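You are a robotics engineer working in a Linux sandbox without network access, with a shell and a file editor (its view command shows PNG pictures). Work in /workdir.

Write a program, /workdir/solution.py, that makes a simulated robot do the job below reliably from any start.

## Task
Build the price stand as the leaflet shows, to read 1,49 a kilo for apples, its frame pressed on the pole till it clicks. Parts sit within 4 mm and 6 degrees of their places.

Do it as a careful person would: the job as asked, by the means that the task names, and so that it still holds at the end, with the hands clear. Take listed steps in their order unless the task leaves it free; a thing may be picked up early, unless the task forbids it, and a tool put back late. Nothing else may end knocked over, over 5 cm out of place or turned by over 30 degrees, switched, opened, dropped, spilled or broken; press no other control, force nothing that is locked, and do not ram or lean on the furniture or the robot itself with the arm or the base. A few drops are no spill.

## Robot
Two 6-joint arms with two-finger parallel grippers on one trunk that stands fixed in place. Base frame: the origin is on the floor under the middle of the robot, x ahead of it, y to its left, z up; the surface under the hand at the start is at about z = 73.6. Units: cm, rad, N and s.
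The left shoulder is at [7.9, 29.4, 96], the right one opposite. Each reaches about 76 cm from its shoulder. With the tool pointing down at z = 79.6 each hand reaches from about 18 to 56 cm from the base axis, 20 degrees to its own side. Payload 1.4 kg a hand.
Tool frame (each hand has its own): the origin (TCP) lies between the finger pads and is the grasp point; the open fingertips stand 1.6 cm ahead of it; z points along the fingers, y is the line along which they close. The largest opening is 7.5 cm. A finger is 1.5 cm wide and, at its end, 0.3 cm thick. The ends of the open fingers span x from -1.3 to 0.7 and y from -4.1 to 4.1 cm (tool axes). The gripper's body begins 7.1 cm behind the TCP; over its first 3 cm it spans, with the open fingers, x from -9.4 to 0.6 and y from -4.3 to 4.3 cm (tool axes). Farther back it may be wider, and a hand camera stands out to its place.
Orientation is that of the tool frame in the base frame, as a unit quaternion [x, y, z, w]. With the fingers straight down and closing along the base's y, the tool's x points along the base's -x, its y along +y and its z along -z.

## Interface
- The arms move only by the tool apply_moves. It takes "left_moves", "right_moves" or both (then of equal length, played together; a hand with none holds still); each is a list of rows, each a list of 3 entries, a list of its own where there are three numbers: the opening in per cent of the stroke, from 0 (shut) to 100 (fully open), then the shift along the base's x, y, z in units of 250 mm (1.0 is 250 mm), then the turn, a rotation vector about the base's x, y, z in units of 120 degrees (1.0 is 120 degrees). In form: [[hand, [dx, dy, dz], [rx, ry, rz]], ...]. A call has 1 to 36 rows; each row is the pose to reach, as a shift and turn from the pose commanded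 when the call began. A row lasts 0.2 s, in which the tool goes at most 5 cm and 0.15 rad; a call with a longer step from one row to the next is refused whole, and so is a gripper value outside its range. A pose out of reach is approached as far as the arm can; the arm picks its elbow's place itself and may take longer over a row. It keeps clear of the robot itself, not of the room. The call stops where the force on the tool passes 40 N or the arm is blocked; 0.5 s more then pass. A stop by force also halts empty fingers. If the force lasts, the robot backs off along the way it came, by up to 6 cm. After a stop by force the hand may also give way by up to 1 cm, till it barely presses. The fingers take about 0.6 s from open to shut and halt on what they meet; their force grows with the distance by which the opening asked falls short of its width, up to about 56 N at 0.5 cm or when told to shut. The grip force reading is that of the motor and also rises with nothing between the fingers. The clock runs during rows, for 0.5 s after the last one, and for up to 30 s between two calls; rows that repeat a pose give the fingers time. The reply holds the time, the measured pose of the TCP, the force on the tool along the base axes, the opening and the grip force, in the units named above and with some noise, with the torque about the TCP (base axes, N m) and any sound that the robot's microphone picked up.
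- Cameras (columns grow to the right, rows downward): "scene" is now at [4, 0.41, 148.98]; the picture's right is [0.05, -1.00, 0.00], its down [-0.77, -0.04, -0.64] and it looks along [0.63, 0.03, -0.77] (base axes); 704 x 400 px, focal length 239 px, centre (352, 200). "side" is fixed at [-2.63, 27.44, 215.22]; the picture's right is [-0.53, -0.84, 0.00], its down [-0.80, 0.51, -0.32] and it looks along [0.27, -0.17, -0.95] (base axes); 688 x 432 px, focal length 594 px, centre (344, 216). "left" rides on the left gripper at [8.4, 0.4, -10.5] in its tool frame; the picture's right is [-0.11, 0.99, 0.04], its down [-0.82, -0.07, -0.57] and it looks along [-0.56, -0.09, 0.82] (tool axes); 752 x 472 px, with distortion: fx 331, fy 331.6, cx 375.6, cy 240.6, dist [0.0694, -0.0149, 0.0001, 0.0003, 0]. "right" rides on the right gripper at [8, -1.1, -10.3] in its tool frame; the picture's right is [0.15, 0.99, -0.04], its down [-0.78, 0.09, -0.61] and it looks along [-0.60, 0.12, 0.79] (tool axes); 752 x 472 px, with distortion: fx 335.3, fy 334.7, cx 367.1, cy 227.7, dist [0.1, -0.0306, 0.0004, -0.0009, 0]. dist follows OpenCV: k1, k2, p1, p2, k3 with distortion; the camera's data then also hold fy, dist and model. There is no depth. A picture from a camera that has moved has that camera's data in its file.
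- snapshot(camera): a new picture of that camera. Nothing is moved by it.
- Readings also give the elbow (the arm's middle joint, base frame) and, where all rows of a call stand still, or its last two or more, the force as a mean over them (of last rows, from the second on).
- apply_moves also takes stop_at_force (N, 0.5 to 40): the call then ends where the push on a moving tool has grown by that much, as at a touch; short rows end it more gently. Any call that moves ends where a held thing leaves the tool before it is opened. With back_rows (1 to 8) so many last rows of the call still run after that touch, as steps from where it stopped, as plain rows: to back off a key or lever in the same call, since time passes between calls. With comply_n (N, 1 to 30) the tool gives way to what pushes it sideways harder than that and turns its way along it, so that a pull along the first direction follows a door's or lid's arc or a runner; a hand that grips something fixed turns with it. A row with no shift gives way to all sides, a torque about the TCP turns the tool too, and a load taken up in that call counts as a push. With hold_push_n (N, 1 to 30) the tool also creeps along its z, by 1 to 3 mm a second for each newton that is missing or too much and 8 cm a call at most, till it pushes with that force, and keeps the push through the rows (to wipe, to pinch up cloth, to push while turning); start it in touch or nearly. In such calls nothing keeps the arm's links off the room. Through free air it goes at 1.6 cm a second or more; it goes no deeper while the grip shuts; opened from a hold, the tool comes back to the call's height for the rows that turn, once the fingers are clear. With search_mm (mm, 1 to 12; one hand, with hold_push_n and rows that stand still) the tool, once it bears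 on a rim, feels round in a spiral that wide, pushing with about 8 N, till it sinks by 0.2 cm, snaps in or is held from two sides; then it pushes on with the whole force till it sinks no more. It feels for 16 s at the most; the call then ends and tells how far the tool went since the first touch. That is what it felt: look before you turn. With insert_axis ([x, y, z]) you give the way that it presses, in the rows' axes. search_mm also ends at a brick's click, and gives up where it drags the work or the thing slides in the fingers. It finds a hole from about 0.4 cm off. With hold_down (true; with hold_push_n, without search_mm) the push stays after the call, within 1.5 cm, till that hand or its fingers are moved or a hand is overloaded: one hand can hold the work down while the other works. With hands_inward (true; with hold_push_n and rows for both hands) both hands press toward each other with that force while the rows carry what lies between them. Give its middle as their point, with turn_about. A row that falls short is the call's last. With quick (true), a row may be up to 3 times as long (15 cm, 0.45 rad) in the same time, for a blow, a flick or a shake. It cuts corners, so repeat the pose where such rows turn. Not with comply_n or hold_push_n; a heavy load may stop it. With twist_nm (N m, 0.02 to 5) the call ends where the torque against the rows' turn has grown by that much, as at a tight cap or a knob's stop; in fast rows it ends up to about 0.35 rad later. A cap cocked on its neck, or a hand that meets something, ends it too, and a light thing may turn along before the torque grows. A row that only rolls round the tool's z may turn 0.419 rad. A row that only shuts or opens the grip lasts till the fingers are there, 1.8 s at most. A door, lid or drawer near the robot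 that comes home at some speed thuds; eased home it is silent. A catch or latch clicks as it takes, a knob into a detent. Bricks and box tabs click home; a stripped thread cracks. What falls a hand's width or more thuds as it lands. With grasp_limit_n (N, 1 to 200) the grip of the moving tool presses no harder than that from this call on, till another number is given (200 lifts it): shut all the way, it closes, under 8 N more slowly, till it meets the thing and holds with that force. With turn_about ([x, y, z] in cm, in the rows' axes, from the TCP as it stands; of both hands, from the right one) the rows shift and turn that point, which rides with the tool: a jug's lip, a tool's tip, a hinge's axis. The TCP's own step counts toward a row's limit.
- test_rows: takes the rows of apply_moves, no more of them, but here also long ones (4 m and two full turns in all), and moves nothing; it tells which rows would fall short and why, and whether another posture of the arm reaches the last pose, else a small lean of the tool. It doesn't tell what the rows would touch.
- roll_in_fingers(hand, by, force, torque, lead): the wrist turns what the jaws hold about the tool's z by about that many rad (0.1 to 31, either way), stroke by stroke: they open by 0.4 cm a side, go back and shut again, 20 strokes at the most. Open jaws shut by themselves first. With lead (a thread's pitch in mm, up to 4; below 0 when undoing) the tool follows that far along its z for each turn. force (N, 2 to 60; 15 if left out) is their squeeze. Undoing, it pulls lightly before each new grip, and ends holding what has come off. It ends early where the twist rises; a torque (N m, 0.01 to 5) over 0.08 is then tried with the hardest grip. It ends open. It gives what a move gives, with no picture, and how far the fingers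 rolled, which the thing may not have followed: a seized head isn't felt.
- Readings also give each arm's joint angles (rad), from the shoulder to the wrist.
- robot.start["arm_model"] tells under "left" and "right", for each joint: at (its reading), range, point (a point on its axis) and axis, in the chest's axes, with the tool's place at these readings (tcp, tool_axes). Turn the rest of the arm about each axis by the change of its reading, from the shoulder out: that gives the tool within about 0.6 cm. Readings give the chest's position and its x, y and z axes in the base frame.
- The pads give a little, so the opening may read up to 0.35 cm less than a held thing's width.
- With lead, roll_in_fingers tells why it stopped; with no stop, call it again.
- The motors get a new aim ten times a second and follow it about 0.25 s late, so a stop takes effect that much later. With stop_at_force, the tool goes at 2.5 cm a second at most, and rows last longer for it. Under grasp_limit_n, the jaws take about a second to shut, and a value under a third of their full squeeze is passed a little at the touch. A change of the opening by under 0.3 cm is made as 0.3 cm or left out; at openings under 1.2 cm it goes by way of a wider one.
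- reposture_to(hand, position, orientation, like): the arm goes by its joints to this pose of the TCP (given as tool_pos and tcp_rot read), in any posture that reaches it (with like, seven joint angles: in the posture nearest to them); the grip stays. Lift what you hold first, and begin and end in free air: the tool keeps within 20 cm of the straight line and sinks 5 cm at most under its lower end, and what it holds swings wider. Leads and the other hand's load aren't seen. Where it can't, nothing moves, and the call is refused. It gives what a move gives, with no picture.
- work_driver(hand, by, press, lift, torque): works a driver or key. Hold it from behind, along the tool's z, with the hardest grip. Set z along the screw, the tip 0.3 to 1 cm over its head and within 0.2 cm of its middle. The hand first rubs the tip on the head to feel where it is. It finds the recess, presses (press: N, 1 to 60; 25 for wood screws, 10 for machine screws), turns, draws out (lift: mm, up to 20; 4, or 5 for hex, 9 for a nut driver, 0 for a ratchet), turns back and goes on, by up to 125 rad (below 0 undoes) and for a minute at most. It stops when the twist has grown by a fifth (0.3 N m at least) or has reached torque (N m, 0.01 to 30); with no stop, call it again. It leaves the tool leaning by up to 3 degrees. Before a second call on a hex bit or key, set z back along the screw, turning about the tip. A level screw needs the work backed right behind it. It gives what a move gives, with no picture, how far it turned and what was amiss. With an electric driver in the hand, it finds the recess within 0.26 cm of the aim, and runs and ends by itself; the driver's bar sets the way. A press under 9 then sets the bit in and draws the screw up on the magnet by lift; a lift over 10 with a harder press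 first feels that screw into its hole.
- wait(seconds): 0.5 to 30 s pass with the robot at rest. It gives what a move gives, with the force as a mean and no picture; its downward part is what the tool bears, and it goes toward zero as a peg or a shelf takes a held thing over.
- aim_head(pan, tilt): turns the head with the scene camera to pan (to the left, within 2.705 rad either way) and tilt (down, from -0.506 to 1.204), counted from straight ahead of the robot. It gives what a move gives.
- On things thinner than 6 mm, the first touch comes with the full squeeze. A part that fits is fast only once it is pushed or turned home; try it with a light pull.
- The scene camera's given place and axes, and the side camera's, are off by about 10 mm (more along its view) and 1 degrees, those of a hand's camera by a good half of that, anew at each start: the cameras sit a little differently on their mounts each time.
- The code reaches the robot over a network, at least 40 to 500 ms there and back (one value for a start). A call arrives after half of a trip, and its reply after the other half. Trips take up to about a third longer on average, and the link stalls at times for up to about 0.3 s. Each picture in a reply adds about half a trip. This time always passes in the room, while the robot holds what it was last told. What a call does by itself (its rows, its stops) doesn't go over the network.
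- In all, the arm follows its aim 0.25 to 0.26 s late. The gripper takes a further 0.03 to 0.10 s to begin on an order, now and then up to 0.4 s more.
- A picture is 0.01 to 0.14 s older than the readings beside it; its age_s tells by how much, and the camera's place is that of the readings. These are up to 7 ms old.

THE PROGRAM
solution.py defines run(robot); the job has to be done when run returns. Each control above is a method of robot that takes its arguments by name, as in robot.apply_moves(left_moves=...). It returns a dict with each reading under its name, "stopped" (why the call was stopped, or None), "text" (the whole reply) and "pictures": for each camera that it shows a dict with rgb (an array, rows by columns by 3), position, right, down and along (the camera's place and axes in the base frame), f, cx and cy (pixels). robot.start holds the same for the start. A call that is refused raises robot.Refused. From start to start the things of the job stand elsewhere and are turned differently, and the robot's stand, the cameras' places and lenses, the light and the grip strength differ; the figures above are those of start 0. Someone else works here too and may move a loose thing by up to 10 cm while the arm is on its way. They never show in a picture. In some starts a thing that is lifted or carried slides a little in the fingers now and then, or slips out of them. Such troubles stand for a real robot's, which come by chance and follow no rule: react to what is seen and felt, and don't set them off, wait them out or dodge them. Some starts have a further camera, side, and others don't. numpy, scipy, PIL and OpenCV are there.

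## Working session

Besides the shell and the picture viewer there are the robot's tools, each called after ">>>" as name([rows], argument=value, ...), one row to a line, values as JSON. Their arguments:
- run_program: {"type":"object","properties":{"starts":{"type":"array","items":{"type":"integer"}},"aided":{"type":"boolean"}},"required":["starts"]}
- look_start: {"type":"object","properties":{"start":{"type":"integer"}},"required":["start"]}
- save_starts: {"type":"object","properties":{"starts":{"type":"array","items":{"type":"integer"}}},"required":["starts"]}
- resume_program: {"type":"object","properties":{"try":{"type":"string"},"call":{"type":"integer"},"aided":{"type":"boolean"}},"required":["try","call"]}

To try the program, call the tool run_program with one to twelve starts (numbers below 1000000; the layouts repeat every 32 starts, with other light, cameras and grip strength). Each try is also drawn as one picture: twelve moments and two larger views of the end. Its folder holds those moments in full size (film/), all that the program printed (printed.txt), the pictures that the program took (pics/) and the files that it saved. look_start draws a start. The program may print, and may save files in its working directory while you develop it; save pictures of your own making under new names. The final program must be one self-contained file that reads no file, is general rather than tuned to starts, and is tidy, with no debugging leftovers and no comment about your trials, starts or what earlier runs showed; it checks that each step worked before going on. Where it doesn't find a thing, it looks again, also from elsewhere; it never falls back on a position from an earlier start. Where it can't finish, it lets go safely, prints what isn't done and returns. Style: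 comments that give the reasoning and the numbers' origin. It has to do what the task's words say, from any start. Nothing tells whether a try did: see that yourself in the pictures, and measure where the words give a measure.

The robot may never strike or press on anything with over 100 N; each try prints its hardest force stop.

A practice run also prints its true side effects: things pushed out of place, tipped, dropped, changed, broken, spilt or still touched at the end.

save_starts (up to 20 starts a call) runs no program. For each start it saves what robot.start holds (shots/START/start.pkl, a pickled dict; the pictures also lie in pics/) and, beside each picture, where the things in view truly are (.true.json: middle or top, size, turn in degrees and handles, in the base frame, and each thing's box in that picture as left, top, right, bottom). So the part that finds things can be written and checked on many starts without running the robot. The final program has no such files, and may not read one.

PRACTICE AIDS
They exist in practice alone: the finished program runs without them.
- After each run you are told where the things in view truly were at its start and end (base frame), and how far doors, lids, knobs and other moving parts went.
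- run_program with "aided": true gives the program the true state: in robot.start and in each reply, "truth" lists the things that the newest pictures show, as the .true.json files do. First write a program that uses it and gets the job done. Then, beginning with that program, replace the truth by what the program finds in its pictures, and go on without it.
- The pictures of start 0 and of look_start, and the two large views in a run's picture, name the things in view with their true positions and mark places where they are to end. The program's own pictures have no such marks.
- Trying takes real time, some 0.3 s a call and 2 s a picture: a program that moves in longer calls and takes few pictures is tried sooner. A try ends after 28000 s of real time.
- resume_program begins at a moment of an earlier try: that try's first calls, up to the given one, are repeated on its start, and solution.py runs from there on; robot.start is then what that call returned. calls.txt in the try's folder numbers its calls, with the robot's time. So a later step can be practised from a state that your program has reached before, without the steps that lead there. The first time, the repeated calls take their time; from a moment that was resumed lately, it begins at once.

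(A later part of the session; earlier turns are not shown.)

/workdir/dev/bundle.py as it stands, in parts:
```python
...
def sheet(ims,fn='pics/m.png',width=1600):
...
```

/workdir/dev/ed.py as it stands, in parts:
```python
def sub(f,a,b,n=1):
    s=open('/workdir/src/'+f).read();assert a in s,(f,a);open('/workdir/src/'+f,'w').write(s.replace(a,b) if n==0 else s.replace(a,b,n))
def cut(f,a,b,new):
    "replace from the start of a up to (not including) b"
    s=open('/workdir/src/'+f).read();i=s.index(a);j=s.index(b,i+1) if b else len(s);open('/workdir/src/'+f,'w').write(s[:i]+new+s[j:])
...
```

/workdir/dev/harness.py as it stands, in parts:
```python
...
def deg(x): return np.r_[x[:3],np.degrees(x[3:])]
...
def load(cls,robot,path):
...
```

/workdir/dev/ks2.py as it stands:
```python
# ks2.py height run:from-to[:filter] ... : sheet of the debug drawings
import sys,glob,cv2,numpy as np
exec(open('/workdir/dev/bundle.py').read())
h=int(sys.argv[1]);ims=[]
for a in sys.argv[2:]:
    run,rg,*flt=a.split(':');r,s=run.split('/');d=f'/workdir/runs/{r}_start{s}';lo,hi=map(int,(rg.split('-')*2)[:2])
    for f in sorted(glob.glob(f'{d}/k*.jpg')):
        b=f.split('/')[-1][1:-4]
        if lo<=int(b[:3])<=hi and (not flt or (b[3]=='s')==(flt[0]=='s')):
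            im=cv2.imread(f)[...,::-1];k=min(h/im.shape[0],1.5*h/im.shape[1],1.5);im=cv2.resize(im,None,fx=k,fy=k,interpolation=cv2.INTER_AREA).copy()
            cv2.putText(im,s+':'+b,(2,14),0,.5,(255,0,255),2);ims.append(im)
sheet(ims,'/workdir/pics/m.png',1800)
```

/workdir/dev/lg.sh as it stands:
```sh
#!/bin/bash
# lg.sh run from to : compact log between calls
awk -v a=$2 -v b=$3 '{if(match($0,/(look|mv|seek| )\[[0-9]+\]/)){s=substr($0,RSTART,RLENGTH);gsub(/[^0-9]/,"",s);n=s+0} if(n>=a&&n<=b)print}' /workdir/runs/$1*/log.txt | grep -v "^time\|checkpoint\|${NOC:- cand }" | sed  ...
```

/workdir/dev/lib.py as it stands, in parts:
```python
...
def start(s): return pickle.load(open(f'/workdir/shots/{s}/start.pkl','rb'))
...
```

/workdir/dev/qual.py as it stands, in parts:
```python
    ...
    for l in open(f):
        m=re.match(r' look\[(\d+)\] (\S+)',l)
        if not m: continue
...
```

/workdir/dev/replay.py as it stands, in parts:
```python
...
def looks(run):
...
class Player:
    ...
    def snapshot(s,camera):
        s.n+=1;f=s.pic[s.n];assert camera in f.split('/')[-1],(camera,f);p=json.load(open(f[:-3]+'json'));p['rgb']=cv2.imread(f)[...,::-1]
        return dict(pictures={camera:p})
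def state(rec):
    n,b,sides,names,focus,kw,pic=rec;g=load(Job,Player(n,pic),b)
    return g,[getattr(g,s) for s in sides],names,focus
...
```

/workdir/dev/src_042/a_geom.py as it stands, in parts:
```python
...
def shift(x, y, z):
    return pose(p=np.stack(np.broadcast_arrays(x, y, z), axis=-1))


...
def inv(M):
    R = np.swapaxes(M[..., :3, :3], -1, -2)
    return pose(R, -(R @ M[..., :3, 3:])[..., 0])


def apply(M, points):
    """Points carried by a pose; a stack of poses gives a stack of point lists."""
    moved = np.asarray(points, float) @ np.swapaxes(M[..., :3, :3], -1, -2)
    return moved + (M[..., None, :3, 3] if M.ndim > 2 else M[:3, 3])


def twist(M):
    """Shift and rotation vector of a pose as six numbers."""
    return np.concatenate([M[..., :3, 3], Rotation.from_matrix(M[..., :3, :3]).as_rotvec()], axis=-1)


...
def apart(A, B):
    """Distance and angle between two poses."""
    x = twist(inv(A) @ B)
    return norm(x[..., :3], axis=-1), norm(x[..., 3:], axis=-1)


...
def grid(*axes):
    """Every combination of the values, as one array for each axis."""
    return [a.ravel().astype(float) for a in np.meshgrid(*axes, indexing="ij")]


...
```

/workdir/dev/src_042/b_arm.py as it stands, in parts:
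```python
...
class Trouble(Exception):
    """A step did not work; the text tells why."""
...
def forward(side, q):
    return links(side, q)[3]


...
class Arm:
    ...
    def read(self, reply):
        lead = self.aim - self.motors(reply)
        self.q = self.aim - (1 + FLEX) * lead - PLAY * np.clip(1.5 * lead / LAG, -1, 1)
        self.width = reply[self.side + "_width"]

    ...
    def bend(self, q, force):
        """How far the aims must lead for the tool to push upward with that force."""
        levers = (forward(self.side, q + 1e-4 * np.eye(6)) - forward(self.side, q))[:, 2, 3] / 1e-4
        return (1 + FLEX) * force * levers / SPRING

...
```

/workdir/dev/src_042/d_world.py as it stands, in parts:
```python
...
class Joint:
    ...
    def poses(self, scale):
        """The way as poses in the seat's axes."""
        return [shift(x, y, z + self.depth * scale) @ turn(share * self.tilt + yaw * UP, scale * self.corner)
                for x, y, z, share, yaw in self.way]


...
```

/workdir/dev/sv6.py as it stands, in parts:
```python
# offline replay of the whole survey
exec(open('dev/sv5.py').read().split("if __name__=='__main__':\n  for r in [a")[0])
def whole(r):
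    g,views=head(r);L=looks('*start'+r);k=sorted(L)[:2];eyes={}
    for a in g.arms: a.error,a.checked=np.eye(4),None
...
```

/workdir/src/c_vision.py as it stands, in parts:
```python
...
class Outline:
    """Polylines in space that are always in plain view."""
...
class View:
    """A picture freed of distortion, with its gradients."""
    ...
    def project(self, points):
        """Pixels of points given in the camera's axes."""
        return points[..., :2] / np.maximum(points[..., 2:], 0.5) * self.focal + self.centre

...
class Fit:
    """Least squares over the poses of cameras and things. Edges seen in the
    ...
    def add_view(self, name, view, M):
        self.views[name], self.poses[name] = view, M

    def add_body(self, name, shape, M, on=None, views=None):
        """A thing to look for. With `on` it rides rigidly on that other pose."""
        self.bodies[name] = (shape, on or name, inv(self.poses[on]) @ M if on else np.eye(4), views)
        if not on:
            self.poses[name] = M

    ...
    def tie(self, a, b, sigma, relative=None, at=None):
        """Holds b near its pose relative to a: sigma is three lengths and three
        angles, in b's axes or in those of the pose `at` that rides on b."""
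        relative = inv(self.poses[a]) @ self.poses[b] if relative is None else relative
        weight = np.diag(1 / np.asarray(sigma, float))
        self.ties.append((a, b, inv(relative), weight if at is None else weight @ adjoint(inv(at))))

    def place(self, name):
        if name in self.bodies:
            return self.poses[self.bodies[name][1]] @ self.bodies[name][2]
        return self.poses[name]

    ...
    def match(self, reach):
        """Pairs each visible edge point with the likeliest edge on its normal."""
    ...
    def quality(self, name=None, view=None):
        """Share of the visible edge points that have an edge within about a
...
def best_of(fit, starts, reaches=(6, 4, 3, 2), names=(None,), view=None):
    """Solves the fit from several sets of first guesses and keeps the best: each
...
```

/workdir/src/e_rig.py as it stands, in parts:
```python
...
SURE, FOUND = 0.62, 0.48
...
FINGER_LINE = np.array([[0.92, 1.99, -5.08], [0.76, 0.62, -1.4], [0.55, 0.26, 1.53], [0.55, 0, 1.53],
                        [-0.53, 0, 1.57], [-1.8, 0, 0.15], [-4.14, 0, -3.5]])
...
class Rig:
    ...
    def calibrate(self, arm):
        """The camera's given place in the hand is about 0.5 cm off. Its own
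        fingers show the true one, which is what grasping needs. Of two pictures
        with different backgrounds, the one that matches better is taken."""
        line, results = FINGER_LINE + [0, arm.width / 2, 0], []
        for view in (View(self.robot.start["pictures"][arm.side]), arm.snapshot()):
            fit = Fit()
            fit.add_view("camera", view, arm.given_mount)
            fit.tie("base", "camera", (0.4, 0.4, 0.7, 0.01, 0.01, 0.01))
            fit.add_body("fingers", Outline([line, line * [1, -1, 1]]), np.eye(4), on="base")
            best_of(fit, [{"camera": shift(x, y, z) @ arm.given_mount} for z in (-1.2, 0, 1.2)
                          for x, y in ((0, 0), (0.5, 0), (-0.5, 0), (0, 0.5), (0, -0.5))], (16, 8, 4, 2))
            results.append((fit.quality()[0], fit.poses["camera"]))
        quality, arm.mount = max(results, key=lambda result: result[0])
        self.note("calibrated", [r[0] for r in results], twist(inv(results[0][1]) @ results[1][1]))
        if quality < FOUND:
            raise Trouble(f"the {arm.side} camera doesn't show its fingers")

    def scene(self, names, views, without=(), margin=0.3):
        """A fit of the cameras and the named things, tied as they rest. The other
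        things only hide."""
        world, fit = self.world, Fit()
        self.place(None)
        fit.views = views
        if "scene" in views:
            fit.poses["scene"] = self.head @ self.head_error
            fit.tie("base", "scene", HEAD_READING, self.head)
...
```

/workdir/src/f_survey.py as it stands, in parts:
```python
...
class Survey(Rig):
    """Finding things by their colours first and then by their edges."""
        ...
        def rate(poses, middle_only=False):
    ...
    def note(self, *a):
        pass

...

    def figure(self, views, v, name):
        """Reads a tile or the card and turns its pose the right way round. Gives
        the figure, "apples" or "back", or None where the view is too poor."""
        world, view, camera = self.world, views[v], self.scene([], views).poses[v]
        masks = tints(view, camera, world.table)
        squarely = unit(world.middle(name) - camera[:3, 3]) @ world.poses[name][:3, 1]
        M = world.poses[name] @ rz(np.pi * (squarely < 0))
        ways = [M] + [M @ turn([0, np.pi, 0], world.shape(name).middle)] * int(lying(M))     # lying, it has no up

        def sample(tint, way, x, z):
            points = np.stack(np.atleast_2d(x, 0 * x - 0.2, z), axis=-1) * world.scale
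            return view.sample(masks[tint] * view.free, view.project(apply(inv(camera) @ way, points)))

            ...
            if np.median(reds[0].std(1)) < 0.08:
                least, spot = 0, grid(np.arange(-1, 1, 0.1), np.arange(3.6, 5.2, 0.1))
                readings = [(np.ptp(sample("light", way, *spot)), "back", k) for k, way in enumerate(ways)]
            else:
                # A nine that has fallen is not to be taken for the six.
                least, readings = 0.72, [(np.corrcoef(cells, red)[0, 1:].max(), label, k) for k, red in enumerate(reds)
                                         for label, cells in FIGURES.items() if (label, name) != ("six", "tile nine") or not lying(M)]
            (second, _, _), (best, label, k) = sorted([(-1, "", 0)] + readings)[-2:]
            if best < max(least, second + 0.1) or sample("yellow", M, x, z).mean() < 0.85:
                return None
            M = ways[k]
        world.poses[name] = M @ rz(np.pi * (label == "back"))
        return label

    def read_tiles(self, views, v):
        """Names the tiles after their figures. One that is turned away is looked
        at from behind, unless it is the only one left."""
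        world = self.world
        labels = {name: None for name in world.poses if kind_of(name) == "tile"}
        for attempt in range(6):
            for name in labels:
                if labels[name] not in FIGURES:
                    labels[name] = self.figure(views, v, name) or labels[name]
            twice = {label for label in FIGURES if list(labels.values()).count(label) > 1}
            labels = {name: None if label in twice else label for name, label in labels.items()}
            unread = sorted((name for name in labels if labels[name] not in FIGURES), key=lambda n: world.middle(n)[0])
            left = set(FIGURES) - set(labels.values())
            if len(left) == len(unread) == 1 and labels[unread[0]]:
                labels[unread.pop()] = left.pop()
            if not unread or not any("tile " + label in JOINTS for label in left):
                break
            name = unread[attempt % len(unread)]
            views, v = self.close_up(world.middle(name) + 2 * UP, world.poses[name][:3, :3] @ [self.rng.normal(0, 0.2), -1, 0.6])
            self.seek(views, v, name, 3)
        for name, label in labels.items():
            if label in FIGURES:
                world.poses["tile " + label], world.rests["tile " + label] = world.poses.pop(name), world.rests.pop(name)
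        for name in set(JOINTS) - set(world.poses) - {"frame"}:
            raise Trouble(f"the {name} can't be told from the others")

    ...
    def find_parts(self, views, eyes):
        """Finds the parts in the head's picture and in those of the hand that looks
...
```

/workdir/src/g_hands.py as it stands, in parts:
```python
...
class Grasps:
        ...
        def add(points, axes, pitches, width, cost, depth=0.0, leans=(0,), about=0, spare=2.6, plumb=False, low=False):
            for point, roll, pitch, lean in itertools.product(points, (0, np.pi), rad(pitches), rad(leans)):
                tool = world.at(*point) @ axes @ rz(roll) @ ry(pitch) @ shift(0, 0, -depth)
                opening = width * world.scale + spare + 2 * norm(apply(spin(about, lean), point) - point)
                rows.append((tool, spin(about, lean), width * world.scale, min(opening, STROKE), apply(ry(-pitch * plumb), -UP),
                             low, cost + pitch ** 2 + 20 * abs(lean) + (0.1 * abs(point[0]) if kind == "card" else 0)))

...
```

View /workdir/pics/m.png

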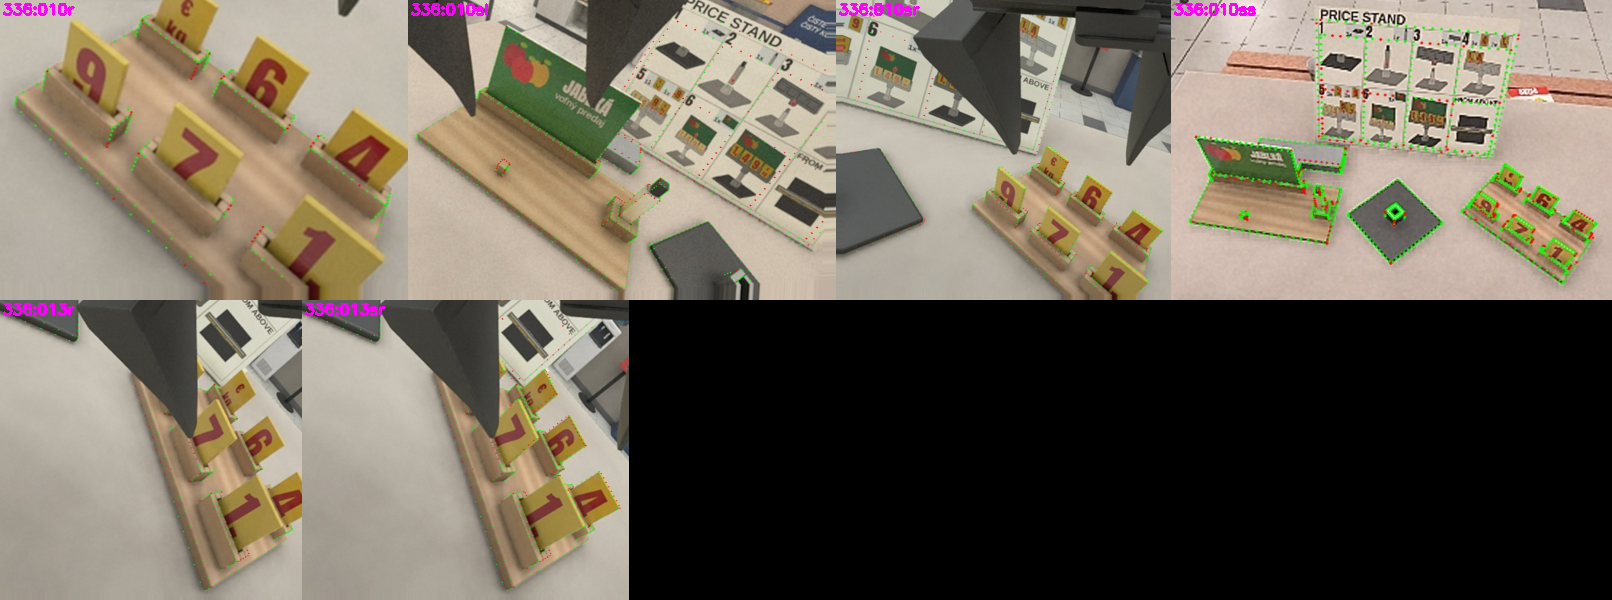

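```bash
cd /workdir && cat > /tmp/f1.py <<'EOF'
exec(open('dev/sv6.py').read().split("if __name__=='__main__':\n  for r in [a for a in sys.argv[1:] if a[0]!='-']:\n    g,views,eyes")[0])
import inspect,textwrap
src=textwrap.dedent(open('src/f_survey.py').read().split('    def figure(')[1].split('    def read_tiles')[0].join(['    def figure(','']))
src=src.replace("        if best < max(","        print(name,'sq %.2f'%squarely,[(round(float(a),2),b) for a,b,_ in sorted(readings)[-3:]],'std %.2f'%np.median(reds[0].std(1)),'yel %.2f'%sample('yellow',M,x,z).mean())\n        if best < max(")
exec(src);Survey.figure=figure
for r in sys.argv[1:]:
    g,views,eyes=whole(r)
    try: g.find_parts(views,eyes)
    except Stop: pass
EOF
python3 /tmp/f1.py 336 131 138 132 134 2>&1 | grep "^tile"; python3 dev/ks2.py 400 043/335:122-127 043/335:149-153 043/335:162-164:s
```

```text
tile 1 sq 0.49 [(0.56, 'four'), (0.7, 'six'), (0.94, 'nine')] std 0.25 yel 0.63
tile 2 sq 0.53 [(0.39, 'four'), (0.54, 'one'), (0.95, 'seven')] std 0.33 yel 0.88
tile 3 sq 0.61 [(0.46, 'kilo'), (0.55, 'seven'), (0.91, 'one')] std 0.28 yel 0.75
tile 4 sq 0.69 [(0.41, 'one'), (0.54, 'four'), (0.85, 'kilo')] std 0.19 yel 0.99
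tile 5 sq 0.76 [(0.59, 'four'), (0.75, 'nine'), (0.92, 'six')] std 0.38 yel 0.96
tile 6 sq 0.70 [(0.54, 'nine'), (0.55, 'six'), (0.9, 'four')] std 0.43 yel 1.00
tile 1 sq 0.64 [(0.35, 'four'), (0.39, 'nine'), (0.51, 'seven')] std 0.37 yel 0.38
tile 2 sq 0.64 [(0.39, 'four'), (0.53, 'one'), (0.95, 'seven')] std 0.42 yel 1.00
tile 3 sq 0.61 [(0.45, 'six'), (0.5, 'seven'), (0.94, 'one')] std 0.37 yel 1.00
tile 4 sq 0.76 [(0.46, 'one'), (0.51, 'four'), (0.88, 'kilo')] std 0.32 yel 1.00
tile 5 sq 0.77 [(0.58, 'four'), (0.75, 'nine'), (0.92, 'six')] std 0.46 yel 1.00
tile 6 sq 0.75 [(0.52, 'six'), (0.53, 'nine'), (0.92, 'four')] std 0.45 yel 1.00
tile 1 sq 0.55 [(0.46, 'four'), (0.51, 'seven'), (0.56, 'nine')] std 0.37 yel 0.56
tile 2 sq 0.56 [(0.4, 'four'), (0.52, 'one'), (0.95, 'seven')] std 0.35 yel 1.00
tile 3 sq 0.56 [(0.45, 'six'), (0.53, 'seven'), (0.93, 'one')] std 0.33 yel 1.00
tile 4 sq 0.73 [(0.44, 'one'), (0.51, 'four'), (0.85, 'kilo')] std 0.25 yel 1.00
tile 5 sq 0.75 [(0.59, 'four'), (0.73, 'nine'), (0.93, 'six')] std 0.43 yel 1.00
tile 6 sq 0.72 [(0.48, 'nine'), (0.52, 'six'), (0.87, 'four')] std 0.41 yel 0.94
tile 1 sq 0.64 [(0.56, 'four'), (0.67, 'six'), (0.92, 'nine')] std 0.33 yel 1.00
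tile 2 sq 0.66 [(0.4, 'four'), (0.53, 'one'), (0.93, 'seven')] std 0.37 yel 1.00
tile 3 sq 0.66 [(0.43, 'six'), (0.51, 'seven'), (0.92, 'one')] std 0.32 yel 1.00
tile 4 sq 0.72 [(0.41, 'one'), (0.53, 'four'), (0.87, 'kilo')] std 0.19 yel 0.96
tile 5 sq 0.76 [(0.51, 'four'), (0.66, 'nine'), (0.88, 'six')] std 0.41 yel 0.94
tile 6 sq 0.76 [(0.46, 'six'), (0.52, 'nine'), (0.8, 'four')] std 0.43 yel 0.80
tile 1 sq 0.58 [(0.54, 'four'), (0.71, 'six'), (0.92, 'nine')] std 0.37 yel 0.97
tile 2 sq 0.60 [(0.37, 'four'), (0.5, 'one'), (0.94, 'seven')] std 0.42 yel 0.99
tile 3 sq 0.59 [(0.39, 'six'), (0.53, 'seven'), (0.81, 'one')] std 0.37 yel 0.76
tile 4 sq 0.74 [(0.48, 'one'), (0.52, 'four'), (0.87, 'kilo')] std 0.23 yel 1.00
tile 5 sq 0.77 [(0.57, 'four'), (0.75, 'nine'), (0.93, 'six')] std 0.49 yel 1.00
tile 6 sq 0.69 [(0.55, 'six'), (0.56, 'nine'), (0.93, 'four')] std 0.51 yel 1.00
```

View /workdir/pics/m.png

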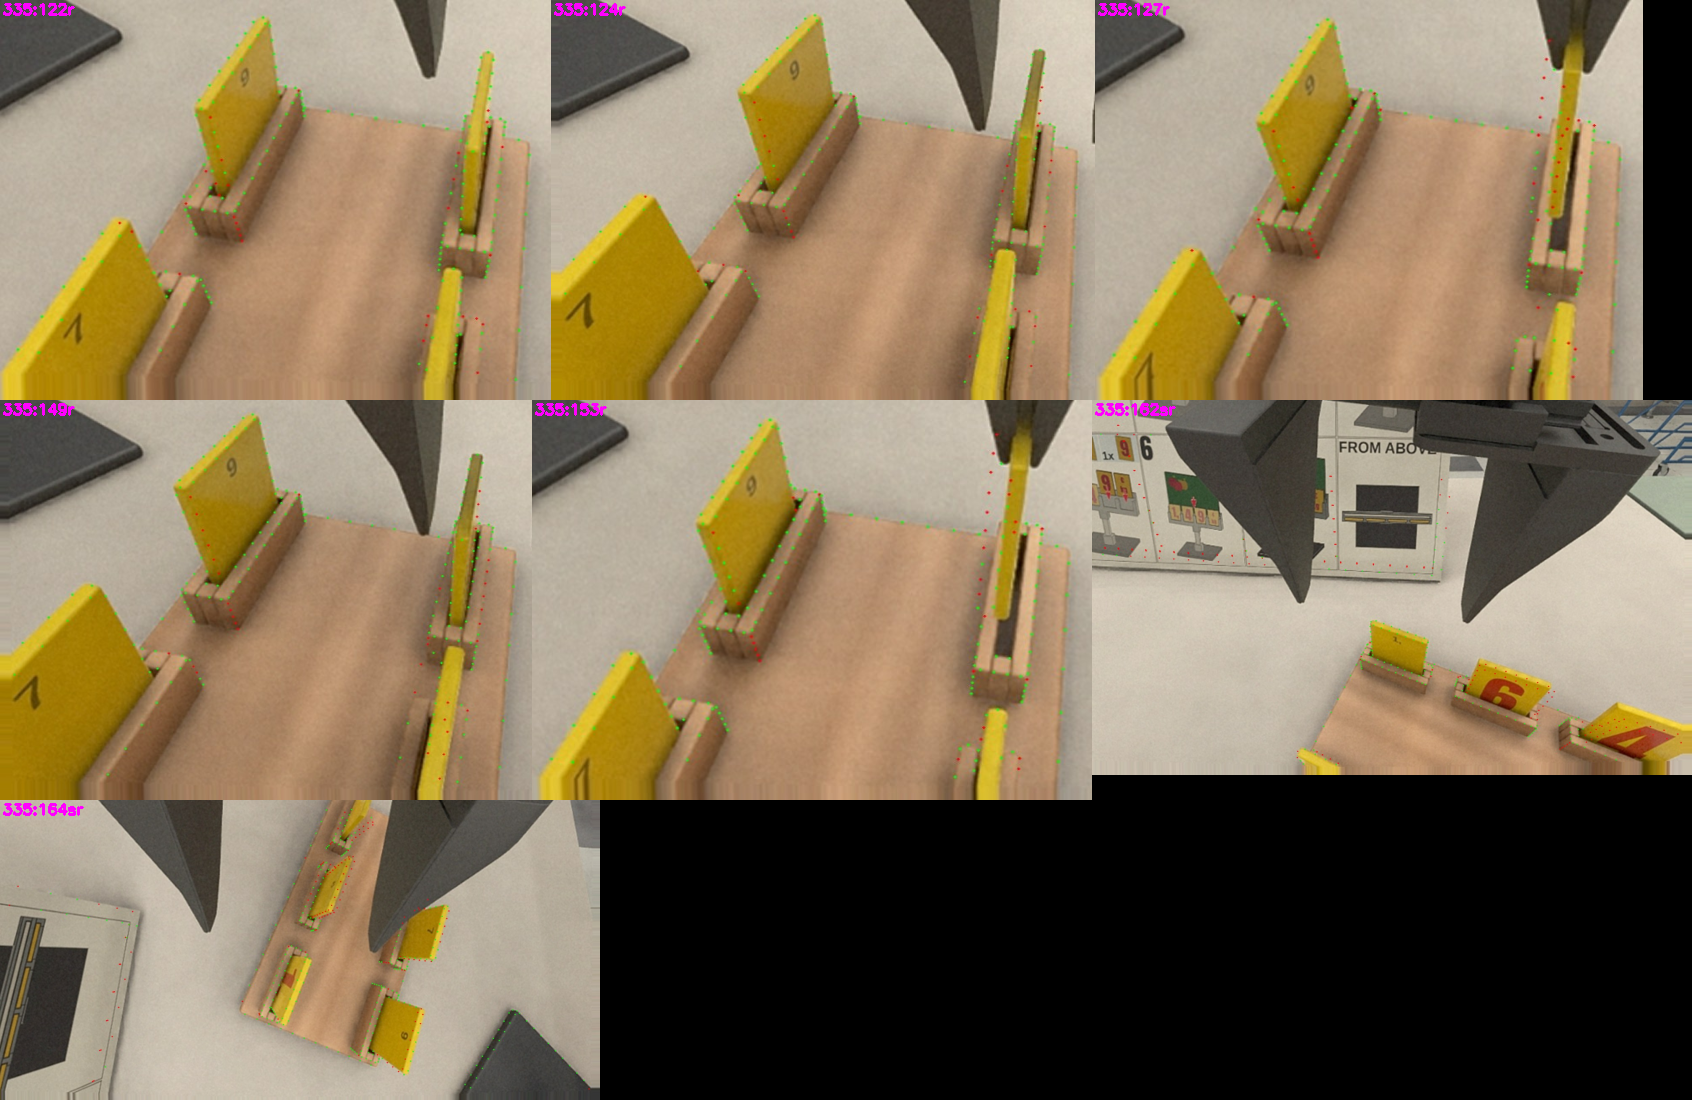

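```bash
cd /workdir && grep calibrated runs/043_start335/log.txt; cat > /tmp/c1.py <<'EOF'
exec(open('/workdir/dev/replay.py').read())
ims=[]
for a in sys.argv[1:]:
    run,n=a.split(':');r,s=run.split('/');rec=looks(f'{r}_start{s}')[int(n)];g,arms,names,focus=state(rec);arm=arms[0];v=arm.snapshot()
    im=cv2.resize(v.rgb,None,fx=2,fy=2,interpolation=cv2.INTER_CUBIC);line=FINGER_LINE+[0,arm.width/2,0]
    for p in v.project(apply(inv(arm.mount),Outline([line,line*[1,-1,1]]).points)): cv2.circle(im,tuple((2*p+.5).round().astype(int).tolist()),2,(0,255,0),-1)
    print(a,arm.width,deg(twist(inv(arm.given_mount)@arm.mount)),*([deg(twist(arm.in_hand@arm.grasp))] if arm.held else []))
    ims.append(im[:560,280:1180])
sheet(ims,'/workdir/pics/m.png',1800)
EOF
python3 /tmp/c1.py 043/335:162 043/335:124 043/335:127 043/335:153
```

```text
calibrated [0.89 0.94] [-0.    0.   -0.01 -0.01  0.    0.02]
calibrated [0.49 0.54] [ 0.38 -0.17  1.49  0.34  0.18  0.32]
043/335:162 7.5 [ 0.71 -0.02 -0.2  -0.22  0.32 -0.18]
043/335:124 3.08 [ 0.71 -0.02 -0.2  -0.22  0.32 -0.18]
043/335:127 0.3 [ 0.71 -0.02 -0.2  -0.22  0.32 -0.18] [0.06 0.   0.03 0.   0.16 0.  ]
043/335:153 0.3 [ 0.71 -0.02 -0.2  -0.22  0.32 -0.18] [ 0.11  0.   -0.01  0.    0.41  0.  ]
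```

View /workdir/pics/m.png

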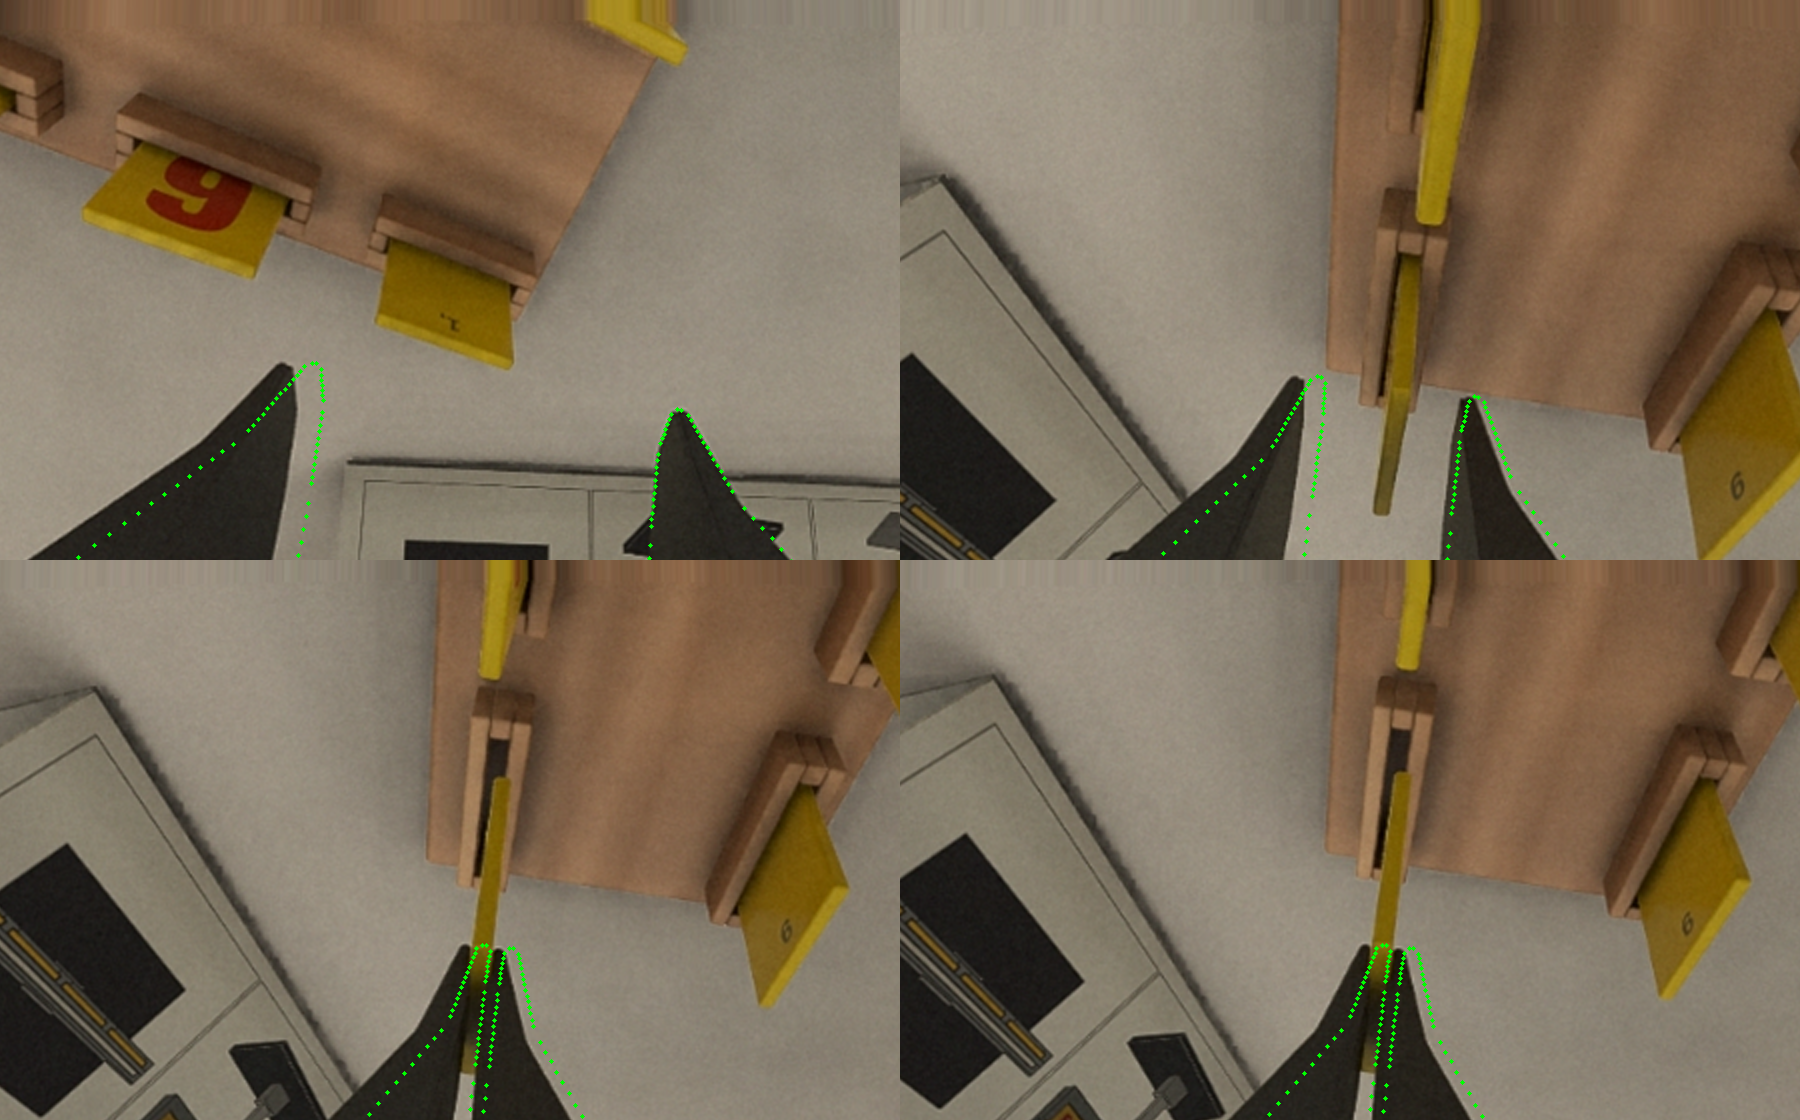

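```bash
cd /workdir && cat > /tmp/e1.py <<'EOF'
exec(open('/workdir/dev/ed.py').read())
cut('e_rig.py','        line, results = FINGER_LINE','    def scene(','''        line, results = FINGER_LINE + [0, arm.width / 2, 0], []
        mounts = arm.given_mount @ shift(*grid(*[np.arange(-1.8, 1.81, 0.12)] * 2, np.arange(-3.2, 3.21, 0.16)))
        for view in (View(self.robot.start["pictures"][arm.side]), arm.snapshot()):
            fit = Fit()
            fit.add_view("camera", view, arm.given_mount)
            fit.tie("base", "camera", (0.4, 0.4, 0.7, 0.01, 0.01, 0.01))
            fit.add_body("fingers", Outline([line, line * [1, -1, 1]]), np.eye(4), on="base")
            likeliest = np.argsort(-fit.rate("fingers", arm.given_mount @ inv(mounts)))[:40:4]
            best_of(fit, [{"camera": M} for M in mounts[likeliest]], (8, 4, 2))
            results.append((fit.quality()[0], fit.poses["camera"]))
        quality, arm.mount = max(results, key=lambda result: result[0])
        self.note("calibrated", [r[0] for r in results], twist(inv(results[0][1]) @ results[1][1]))
        if quality < SURE:      # one finger alone gives 0.5
            raise Trouble(f"the {arm.side} camera doesn't show its fingers")

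''')
sub('f_survey.py','''            if best < max(least, second + 0.1) or sample("yellow", M, x, z).mean() < 0.85:
                return None
''','''            plain = np.mean([sample(tint, M, x, z) for tint in ("yellow", "wood")]) > 0.72     # a gleam pales it
            if best < max(least, second + 0.1) or not (plain or best > 0.85 and label != "back"):
                return None
''')
EOF
python3 /tmp/e1.py; cat > /tmp/c2.py <<'EOF'
exec(open('/workdir/dev/replay.py').read())
seen=set();X=[]
def pic(f): p=json.load(open(f[:-3]+'json'));p['rgb']=cv2.imread(f)[...,::-1];return p
for d in sorted(glob.glob('/workdir/runs/03[7-9]*')+glob.glob('/workdir/runs/04*'))[::-1]:
    s=int(d.split('start')[1])
    if s in seen or s%2!=int(sys.argv[1]): continue
    try: L=looks(d.split('/')[-1]);rec=L[min(L)];g=state(rec)[0];P=rec[-1]
    except Exception as e: continue
    if min(L)>20: continue
    seen.add(s)
    for arm in g.arms:
        old=arm.mount;n=min(k for k in P if arm.side in P[k].split('/')[-1]);arm.robot=g.robot=Player(n-1,P);g.robot.start={'pictures':{arm.side:pic(d+f'/pics/000_{arm.side}.png')}};arm.width=7.5
        N=[];g.note=lambda *a:N.append(a);t=time.time()
        try: g.calibrate(arm)
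        except Trouble as e: print(e)
        X.append(twist(inv(arm.given_mount)@arm.mount))
        if min(N[0][1])<.8 or apart(old,arm.mount)[0]>.06: print(s,arm.side,np.array(N[0][1]),deg(X[-1]),'vs old',deg(twist(inv(old)@arm.mount)),'%.1fs'%(time.time()-t))
print(len(X),deg(np.std(X,0)),deg(np.abs(X).max(0)))
EOF
export OMP_NUM_THREADS=1; python3 /tmp/c2.py 0 & python3 /tmp/c2.py 1; wait
```

```text
330 left [0.93 0.79] [ 0.32 -0.1  -0.23  0.12  0.31  0.52] vs old [ 0.  0. -0. -0. -0.  0.] 0.8s
172 right [0.9  0.79] [-0.3   0.14 -0.02 -0.85 -0.35 -0.19] vs old [-0.  0. -0.  0.  0. -0.] 0.8s
46 [0.35 0.29 0.65 0.35 0.32 0.4 ] [0.94 0.63 1.6  0.85 0.91 1.15]
335 right [0.96 0.89] [ 1.1  -0.05  0.82  0.37 -0.06  0.14] vs old [ 0.39 -0.04  1.02  0.59 -0.38  0.32] 0.9s
46 [0.36 0.26 0.78 0.38 0.32 0.38] [1.1  0.77 1.72 0.92 0.66 1.21]
```

```bash
cd /workdir && dev/lg.sh 043_start330 362 398 190; echo; dev/lg.sh 043_start332 154 158 220;  grep "mv\[\(158\|250\)\]" runs/043_start332/log.txt; dev/lg.sh 043_start332 247 250 220
```

```text
 mv[362] r trace 3.5 miss [0.0 -0.1 -0.1] F [-2.5, -2.0, -1.2]
 look[364] r+l S[0.8] card:0.84/0.9 dr[0.0 -0.0 -0.0 -0. -0.1 0.0] dl[-0.0 -0. 0.0 0.0 -0.0 -0.0] d_card[0.3 -0. 0.0 0.0 -1.4 0.0]
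 mv[365] r settle 0.2 miss [-0.0 0.0 -0.0] F [-1.2, -1.7, -0.5]
 mv[366] r grip 0.0 miss [-0.0 0.0 0.2] F [-0.5, -1.6, -1.0]
 mv[367] l grip 0.0 miss [-0.0 -0.0 0.0] F [0.9, 0.8, -0.3]
 mv[368] l grip 0.0 miss [0.0 0.0 0.] F [1.0, -0.5, -0.4]
 mv[369] l trace 5.0 miss [0.0 -0.0 -0.3] F [2.6, 0.0, 1.0]
 look[370] r S[0.7] card:0.7 dr[-0. -0. 0. 0. -0. 0.] d_card[-0.3 0.0 -0.5 -0.0 1.4 0.3]
 mv[371] r travel 15.6 miss [-0.1 -0.0 0.1] F [-3.9, 1.0, -1.7]
 look[372] r S[0.8] card:0.8 dr[-0. -0. 0. 0. 0. 0.] d_card[0.0 -0.0 -0.0 -0.1 -0.3 0.1]
 mv[373] l travel 5.0 miss [-0.0 0.0 -0.1] F [2.0, 0.4, -0.4]
 look[375] l+r S[0.8] card:0.81/0.8 dl[0.0 -0. 0. 0.3 -0.2 0.3] dr[0.0 0. -0.0 0.4 0.5 0.1] d_card[0.2 0.1 0.1 0.2 -1.0 0.4]
 mv[376] l trace 2.4 miss [-0.1 0.0 -0.0] F [-2.8, 2.2, -1.1]
 look[378] l+r S[0.7] card:0.77/0.8 dl[0.0 0.0 0.0 -0.0 0.1 0.3] dr[0.0 -0.0 0. 0.0 0.1 0.1] d_card[-0.0 0.0 -0.0 0.2 0.3 0.0]
 mv[379] l trace 3.5 miss [-0.0 0.0 0.0] F [-2.4, 1.8, -1.1]
 look[381] l+r S[0.8] card:0.82/0.8 dl[0.0 -0.0 0.0 0.1 0.1 -0.0] dr[0.0 0.0 0.0 0.0 0.0 -0.0] d_card[0.0 -0.0 0.0 -0.0 0.1 0.0]
 mv[382] l grip 0.0 miss [0.0 -0.0 0.0] F [-0.2, 1.1, 0.0]
 mv[383] r grip 0.0 miss [-0.0 -0.0 0.0] F [-1.2, 0.1, -0.2]
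 mv[384] r grip 0.0 miss [-0.0 0. -0.0] F [-1.2, 0.9, -0.4]
 mv[385] r trace 5.0 miss [0.1 -0.0 0.0] F [-4.0, 2.5, -2.2]
 look[386] l S[0.8] card:0.8 dl[-0. 0. -0. -0. -0. 0.] d_card[0.3 -0. -0.0 0.0 -0.5 0.2]
 mv[387] r travel 43.2 miss [0.0 -0.0 -0.1] F [1.4, -1.4, 1.5]
Trouble with the card: the left hand can't reach that far
===== card
 mv[388] l grip 0.0 miss [-0. 0.0 -0.] F [0.2, 0.4, -0.3]
 mv[390] l travel 48.3 miss [0.2 0.1 0.1] F [-1.7, -2.4, -2.2]
 seek[392] foot scene True 1.2s table
 seek[392] board scene True 0.6s table
 seek[392] rack scene True 1.0s table
 mv[393] l travel 61.5 miss [-0.1 -0.3 0.4] F [2.0, -1.8, 1.4]
 look[394] l S[0.7] card:0.7 dl[-0. -0. 0. 0. -0. -0.] d_card[0.1 -0.0 -0.0 0. -0.0 0.0]
Trouble with the card: no hand can reach the card
===== card
 mv[395] l grip 0.0 miss [-0.0 -0.0 -0.0] F [0.5, -0.5, -1.3]
 mv[396] l travel 61.9 miss [-0.0 0.1 0.0] F [-2.1, -2.6, -2.8]
 seek[398] foot scene True 1.3s table
 seek[398] board scene True 0.6s table
 seek[398] rack scene True 1.1s table
Trouble with the card: the card can't change hands
===== card

 mv[154] r travel 1.4 miss [-0.0 0.0 -0.4] F [6.0, 1.5, -0.1]
 look[155] r S[0.8] rack:0.7 nine:0.0 seven:0.6 kilo:0.8 six:0.9 four:0.9 dr[-0.1 -0.0 0.0 -0.3 -0.1 -0.1] d_tile four[0.0 -0.0 0. 0.0 -0.2 -0.3]
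 mv[157] r travel 1.3 miss [-0.1 0.2 -0.1] F [-7.1, -0.3, -1.2]
 look[158] r S[0.7] rack:0.7 nine:0.0 seven:0.8 kilo:0.0 six:0.8 four:0.7 dr[0.0 -0.1 0.1 -0.0 0.5 0.] d_tile four[0.0 0.0 -0. 0.1 0.1 0.3]
Trouble with the tile four: the right arm didn't get where it was sent
===== tile four
 look[247] r S[0.7] rack:0.7 seven:0.7 kilo:0.9 six:0.8 dr[-0.0 -0.0 -0.0 -0.2 0.2 -0.0] d_tile kilo[0.0 0.0 -0. 0.2 0.1 0.2]
 mv[249] r travel 0.7 miss [-0.3 -0.2 -0.3] F [-2.9, -1.5, 0.3]
 look[250] r S[0.7] rack:0.7 seven:0.8 kilo:0.9 six:0.3 dr[-0.0 -0.1 0.1 -0.1 0.3 -0.3] d_tile kilo[-0.0 -0.0 0.0 0.2 -0.1 -0.6]
Trouble with the tile kilo: the right arm didn't get where it was sent
===== tile kilo
```

```bash
cd /workdir && cat > /tmp/d1.py <<'EOF'
exec(open('/workdir/dev/replay.py').read())
for f in sorted(glob.glob('/workdir/runs/039*/log.txt')+glob.glob('/workdir/runs/04*/log.txt')):
    L=None;out=[]
    for l in open(f):
        if l.startswith('====='): k=l.split()[1]
        if m:=re.match(r' look\[(\d+)\]',l): n=int(m[1])
        m=re.match(r'try \d \[(.*)\]',l)
        if m and k in('pole','frame'):
            L=L or looks(f.split('/')[3]);g,arms,_,_=state(L[n]);a=arms[0];seat=g.place(k)
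            tip=lambda q:(inv(seat)@forward(a.side,q)@a.error@a.in_hand)[:3,3]
            d=tip(a.q+a.bend(a.q,.1))-tip(a.q)
            out.append(f'{k[0]}{np.array(m[1].split(),float).round(1)} pred{(1.2*d[:2]/d[2]).round(1)} k{.1/d[2]:.1f}')
    if out: print(f.split('/')[3][9:],re.sub(' +',' ',' | '.join(out)))
EOF
python3 /tmp/d1.py; sed -n 159,160p runs/043_start332/calls.txt | cut -c1-300
```

```text
130 p[-0. -0.1 -1. ] pred[-1.2 0.7] k3.9 | f[ 0.2 -0.1 -1.3] pred[-0.2 0.7] k4.0
131 p[ 0.3 0.2 -0.2] pred[ 1.4 -0.3] k3.8 | p[ 0.5 -1. -0. ] pred[ 1.4 -0.3] k3.8 | p[-0.1 0. -1.3] pred[ 1.3 -0.2] k4.0 | f[ 0.1 -0. -1.2] pred[-0.7 0.6] k3.7
132 p[ 0. -0.2 -1.5] pred[0.2 1.8] k3.8 | f[-0. 0. -1.4] pred[-0.3 0.6] k3.8
133 p[ 0.1 -0.1 -1.3] pred[-0.9 1.3] k2.7 | f[ 0.1 0.1 -1.5] pred[-0.8 0.8] k3.8
134 p[ 0. -0. -1.2] pred[-0.6 2. ] k3.9 | f[ 0.1 0.2 -1.2] pred[-0.6 0.8] k3.2
135 p[ 0. -0.1 -1.5] pred[0.2 1.9] k5.3 | f[ 0. -0.1 -1. ] pred[ 1.3 -0.1] k5.3
136 p[ 0. -0.2 -1.4] pred[0.3 1.6] k4.3 | f[-0. -0.1 -1.2] pred[-0.3 0.8] k4.0
137 p[-0. 0.1 -1.1] pred[-1. 0.6] k3.7 | f[ 0.1 -0.1 -1.3] pred[0.1 1.3] k4.4
138 p[-0. -0. -1.3] pred[-0.2 1.4] k4.2 | f[ 0.1 -0. -1.5] pred[-0.4 0.9] k4.0
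139 p[ 0. -0.1 -1.4] pred[0.1 1.3] k4.9
141 p[ 0. -0.1 -1.4] pred[0.3 1.2] k3.8 | f[ 0.2 -0.1 -1.4] pred[0.3 0.9] k4.5
142 p[ 0. -0.2 -1.3] pred[-0. 1.8] k5.7 | f[ 0. -0. -1.5] pred[-0.4 0.8] k3.1
171 p[-0.2 -0. -1.3] pred[ 1.7 -0.2] k4.8
172 p[ 0. 0.1 -1.2] pred[0.6 1.4] k3.5 | f[ 0. -0.1 -1.3] pred[-0.2 0.5] k3.6
175 p[-0. 0.1 -1.1] pred[0.5 1.1] k4.0 | f[-0. -0. -1.4] pred[0.1 0.8] k3.4
176 p[-0.1 -0. -1.2] pred[-0. 1.2] k3.6 | f[-0. -0. -1.4] pred[-0.7 0.7] k3.6
177 p[-0. -0.2 -1.3] pred[0.4 1.3] k2.4
178 p[ 0. -0.1 -1.3] pred[-0.2 1.3] k4.4 | f[ 0.2 0.2 -1.2] pred[-0.7 1. ] k3.8
179 p[-0. 0. -1.3] pred[-0.1 1.2] k1.3 | f[0.2 1.1 0. ] pred[-0.7 1.2] k5.6 | f[0.4 0.7 0. ] pred[-0.6 1.2] k5.7 | f[ 0.1 0.4 -0. ] pred[-0.7 1. ] k5.7 | f[-0. 0. -1.1] pred[-0.7 1.1] k5.9
180 p[ 0. 0.8 -1.9] pred[-0.4 1.6] k4.3 | p[ 0. 0. -1.6] pred[-0.4 1.6] k4.2 | f[ 0.2 0.1 -1.3] pred[-0.9 0.8] k2.6
181 p[ 0. 0. -1.4] pred[-0.5 1.6] k2.3 | f[ 0.1 -0.1 -1.3] pred[0.5 0.2] k3.6
182 p[-0.3 0.5 0. ] pred[-0.2 1.4] k3.9 | p[ 0. 0. -1.2] pred[-0.2 1.4] k4.0 | f[ 0. -0. -1.3] pred[-0.5 0.8] k4.3
183 p[ 0. -0.1 -1.3] pred[-1.1 1.3] k3.0 | f[ 0.1 0. -1.4] pred[-0.7 0.5] k2.0
184 p[ 0. 0. -1.2] pred[0.1 1.9] k5.0 | f[ 0. -0. -1.2] pred[-0.6 0.7] k2.8
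217 p[ 0. -0.1 -1.1] pred[-0.5 1.4] k4.4 | f[-0. -0. -1.3] pred[-0.3 0.7] k3.0
218 p[ 0. 0.2 -1.3] pred[-0.8 0.9] k4.5 | f[ 0.2 -0.3 -1.1] pred[0.6 1.2] k3.6
220 p[-0. -0. -1.2] pred[0.2 1.7] k4.6 | f[-0.1 0.1 -1.2] pred[-0.6 0.6] k2.7
221 p[ 0. -0. -1.2] pred[0.7 1.1] k3.2 | f[ 0.1 -0.1 -1.3] pred[-0.5 0.5] k3.9
222 p[ 0. -0.1 -1.4] pred[-1.5 1.1] k4.4 | f[-0.2 0.4 0. ] pred[-0.3 1.1] k3.0 | f[ 0.2 -0.2 -1.3] pred[-0.3 1. ] k3.1
223 p[-0. -0.1 -1.3] pred[-1.1 0.6] k3.0 | f[0.1 0.2 0. ] pred[-0.2 1.1] k5.3 | f[ 0.1 -0. -1. ] pred[-0.3 1. ] k5.4
320 p[ 0. -0.1 -1.3] pred[-0.2 0.7] k4.5 | f[-0.1 -0. -1.1] pred[-0.4 0.5] k3.2
326 p[ 0. -0.2 -1.4] pred[-0.2 1.1] k1.7
330 p[ 0. 0. -0.8] pred[-0.4 1.2] k3.7 | p[ 0. 0.1 -1.1] pred[-0.4 1.2] k3.7 | f[-0.7 0.3 0. ] pred[-0.7 0.6] k3.0 | f[-0.1 0. -0.7] pred[-0.7 0.6] k3.1 | f[-0.6 0.2 0. ] pred[-0.7 0.6] k3.0 | f[-0. 0.1 -0.6] pred[-0.7 0.6] k3.1 | f[ 0. 0.1 -0.9] pred[-0.6 0.7] k3.1
331 p[-0.2 -0. -1.2] pred[ 1.7 -0. ] k4.7 | f[-0. 0. -1.4] pred[-0.5 0.4] k2.7
332 p[ 0. -0.1 -1.2] pred[0.5 1.2] k2.7 | f[ 0.1 -0.1 -1.1] pred[0.2 0.7] k3.8
335 p[ 0. -0.2 -1.3] pred[0.3 1.2] k3.3 | f[ 0.1 -0. -1.2] pred[-0.7 0.6] k3.7
339 p[-0.3 0.7 -0.1] pred[-0.2 1.2] k1.4 | p[-0.3 0.6 0. ] pred[-0.2 1.1] k1.3 | p[ 0. 0.1 -0.6] pred[-0.2 1. ] k1.3 | p[-0.4 0.6 0. ] pred[-0.1 0.9] k1.2 | p[-0. -0.2 -1.4] pred[-0.4 -0.7] k2.7 | f[ 0. 0. -1.1] pred[0.1 0.8] k4.9
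341 p[ 0. -0. -1.4] pred[-0.4 1.5] k2.2 | f[ 0.1 0.1 -1.2] pred[-0. 0.7] k3.6
344 p[ 0.2 -0. -1.2] pred[-1.6 -0.9] k4.0 | f[-0. 0.1 -0.6] pred[-0.7 0.6] k2.2 | f[ 0.1 0.2 -0.9] pred[-0.7 0.6] k2.2
347 p[ 0. -0.1 -1.3] pred[-0.5 1.6] k2.4 | f[ 0. 0. -1.] pred[-0.7 0.5] k2.9
350 p[ 0. -0.1 -1.3] pred[1.4 1. ] k3.4 | f[ 0.2 0.2 -1.2] pred[-0.7 0.6] k1.8
159 402.5 s apply_moves
160 407.7 s apply_moves
```

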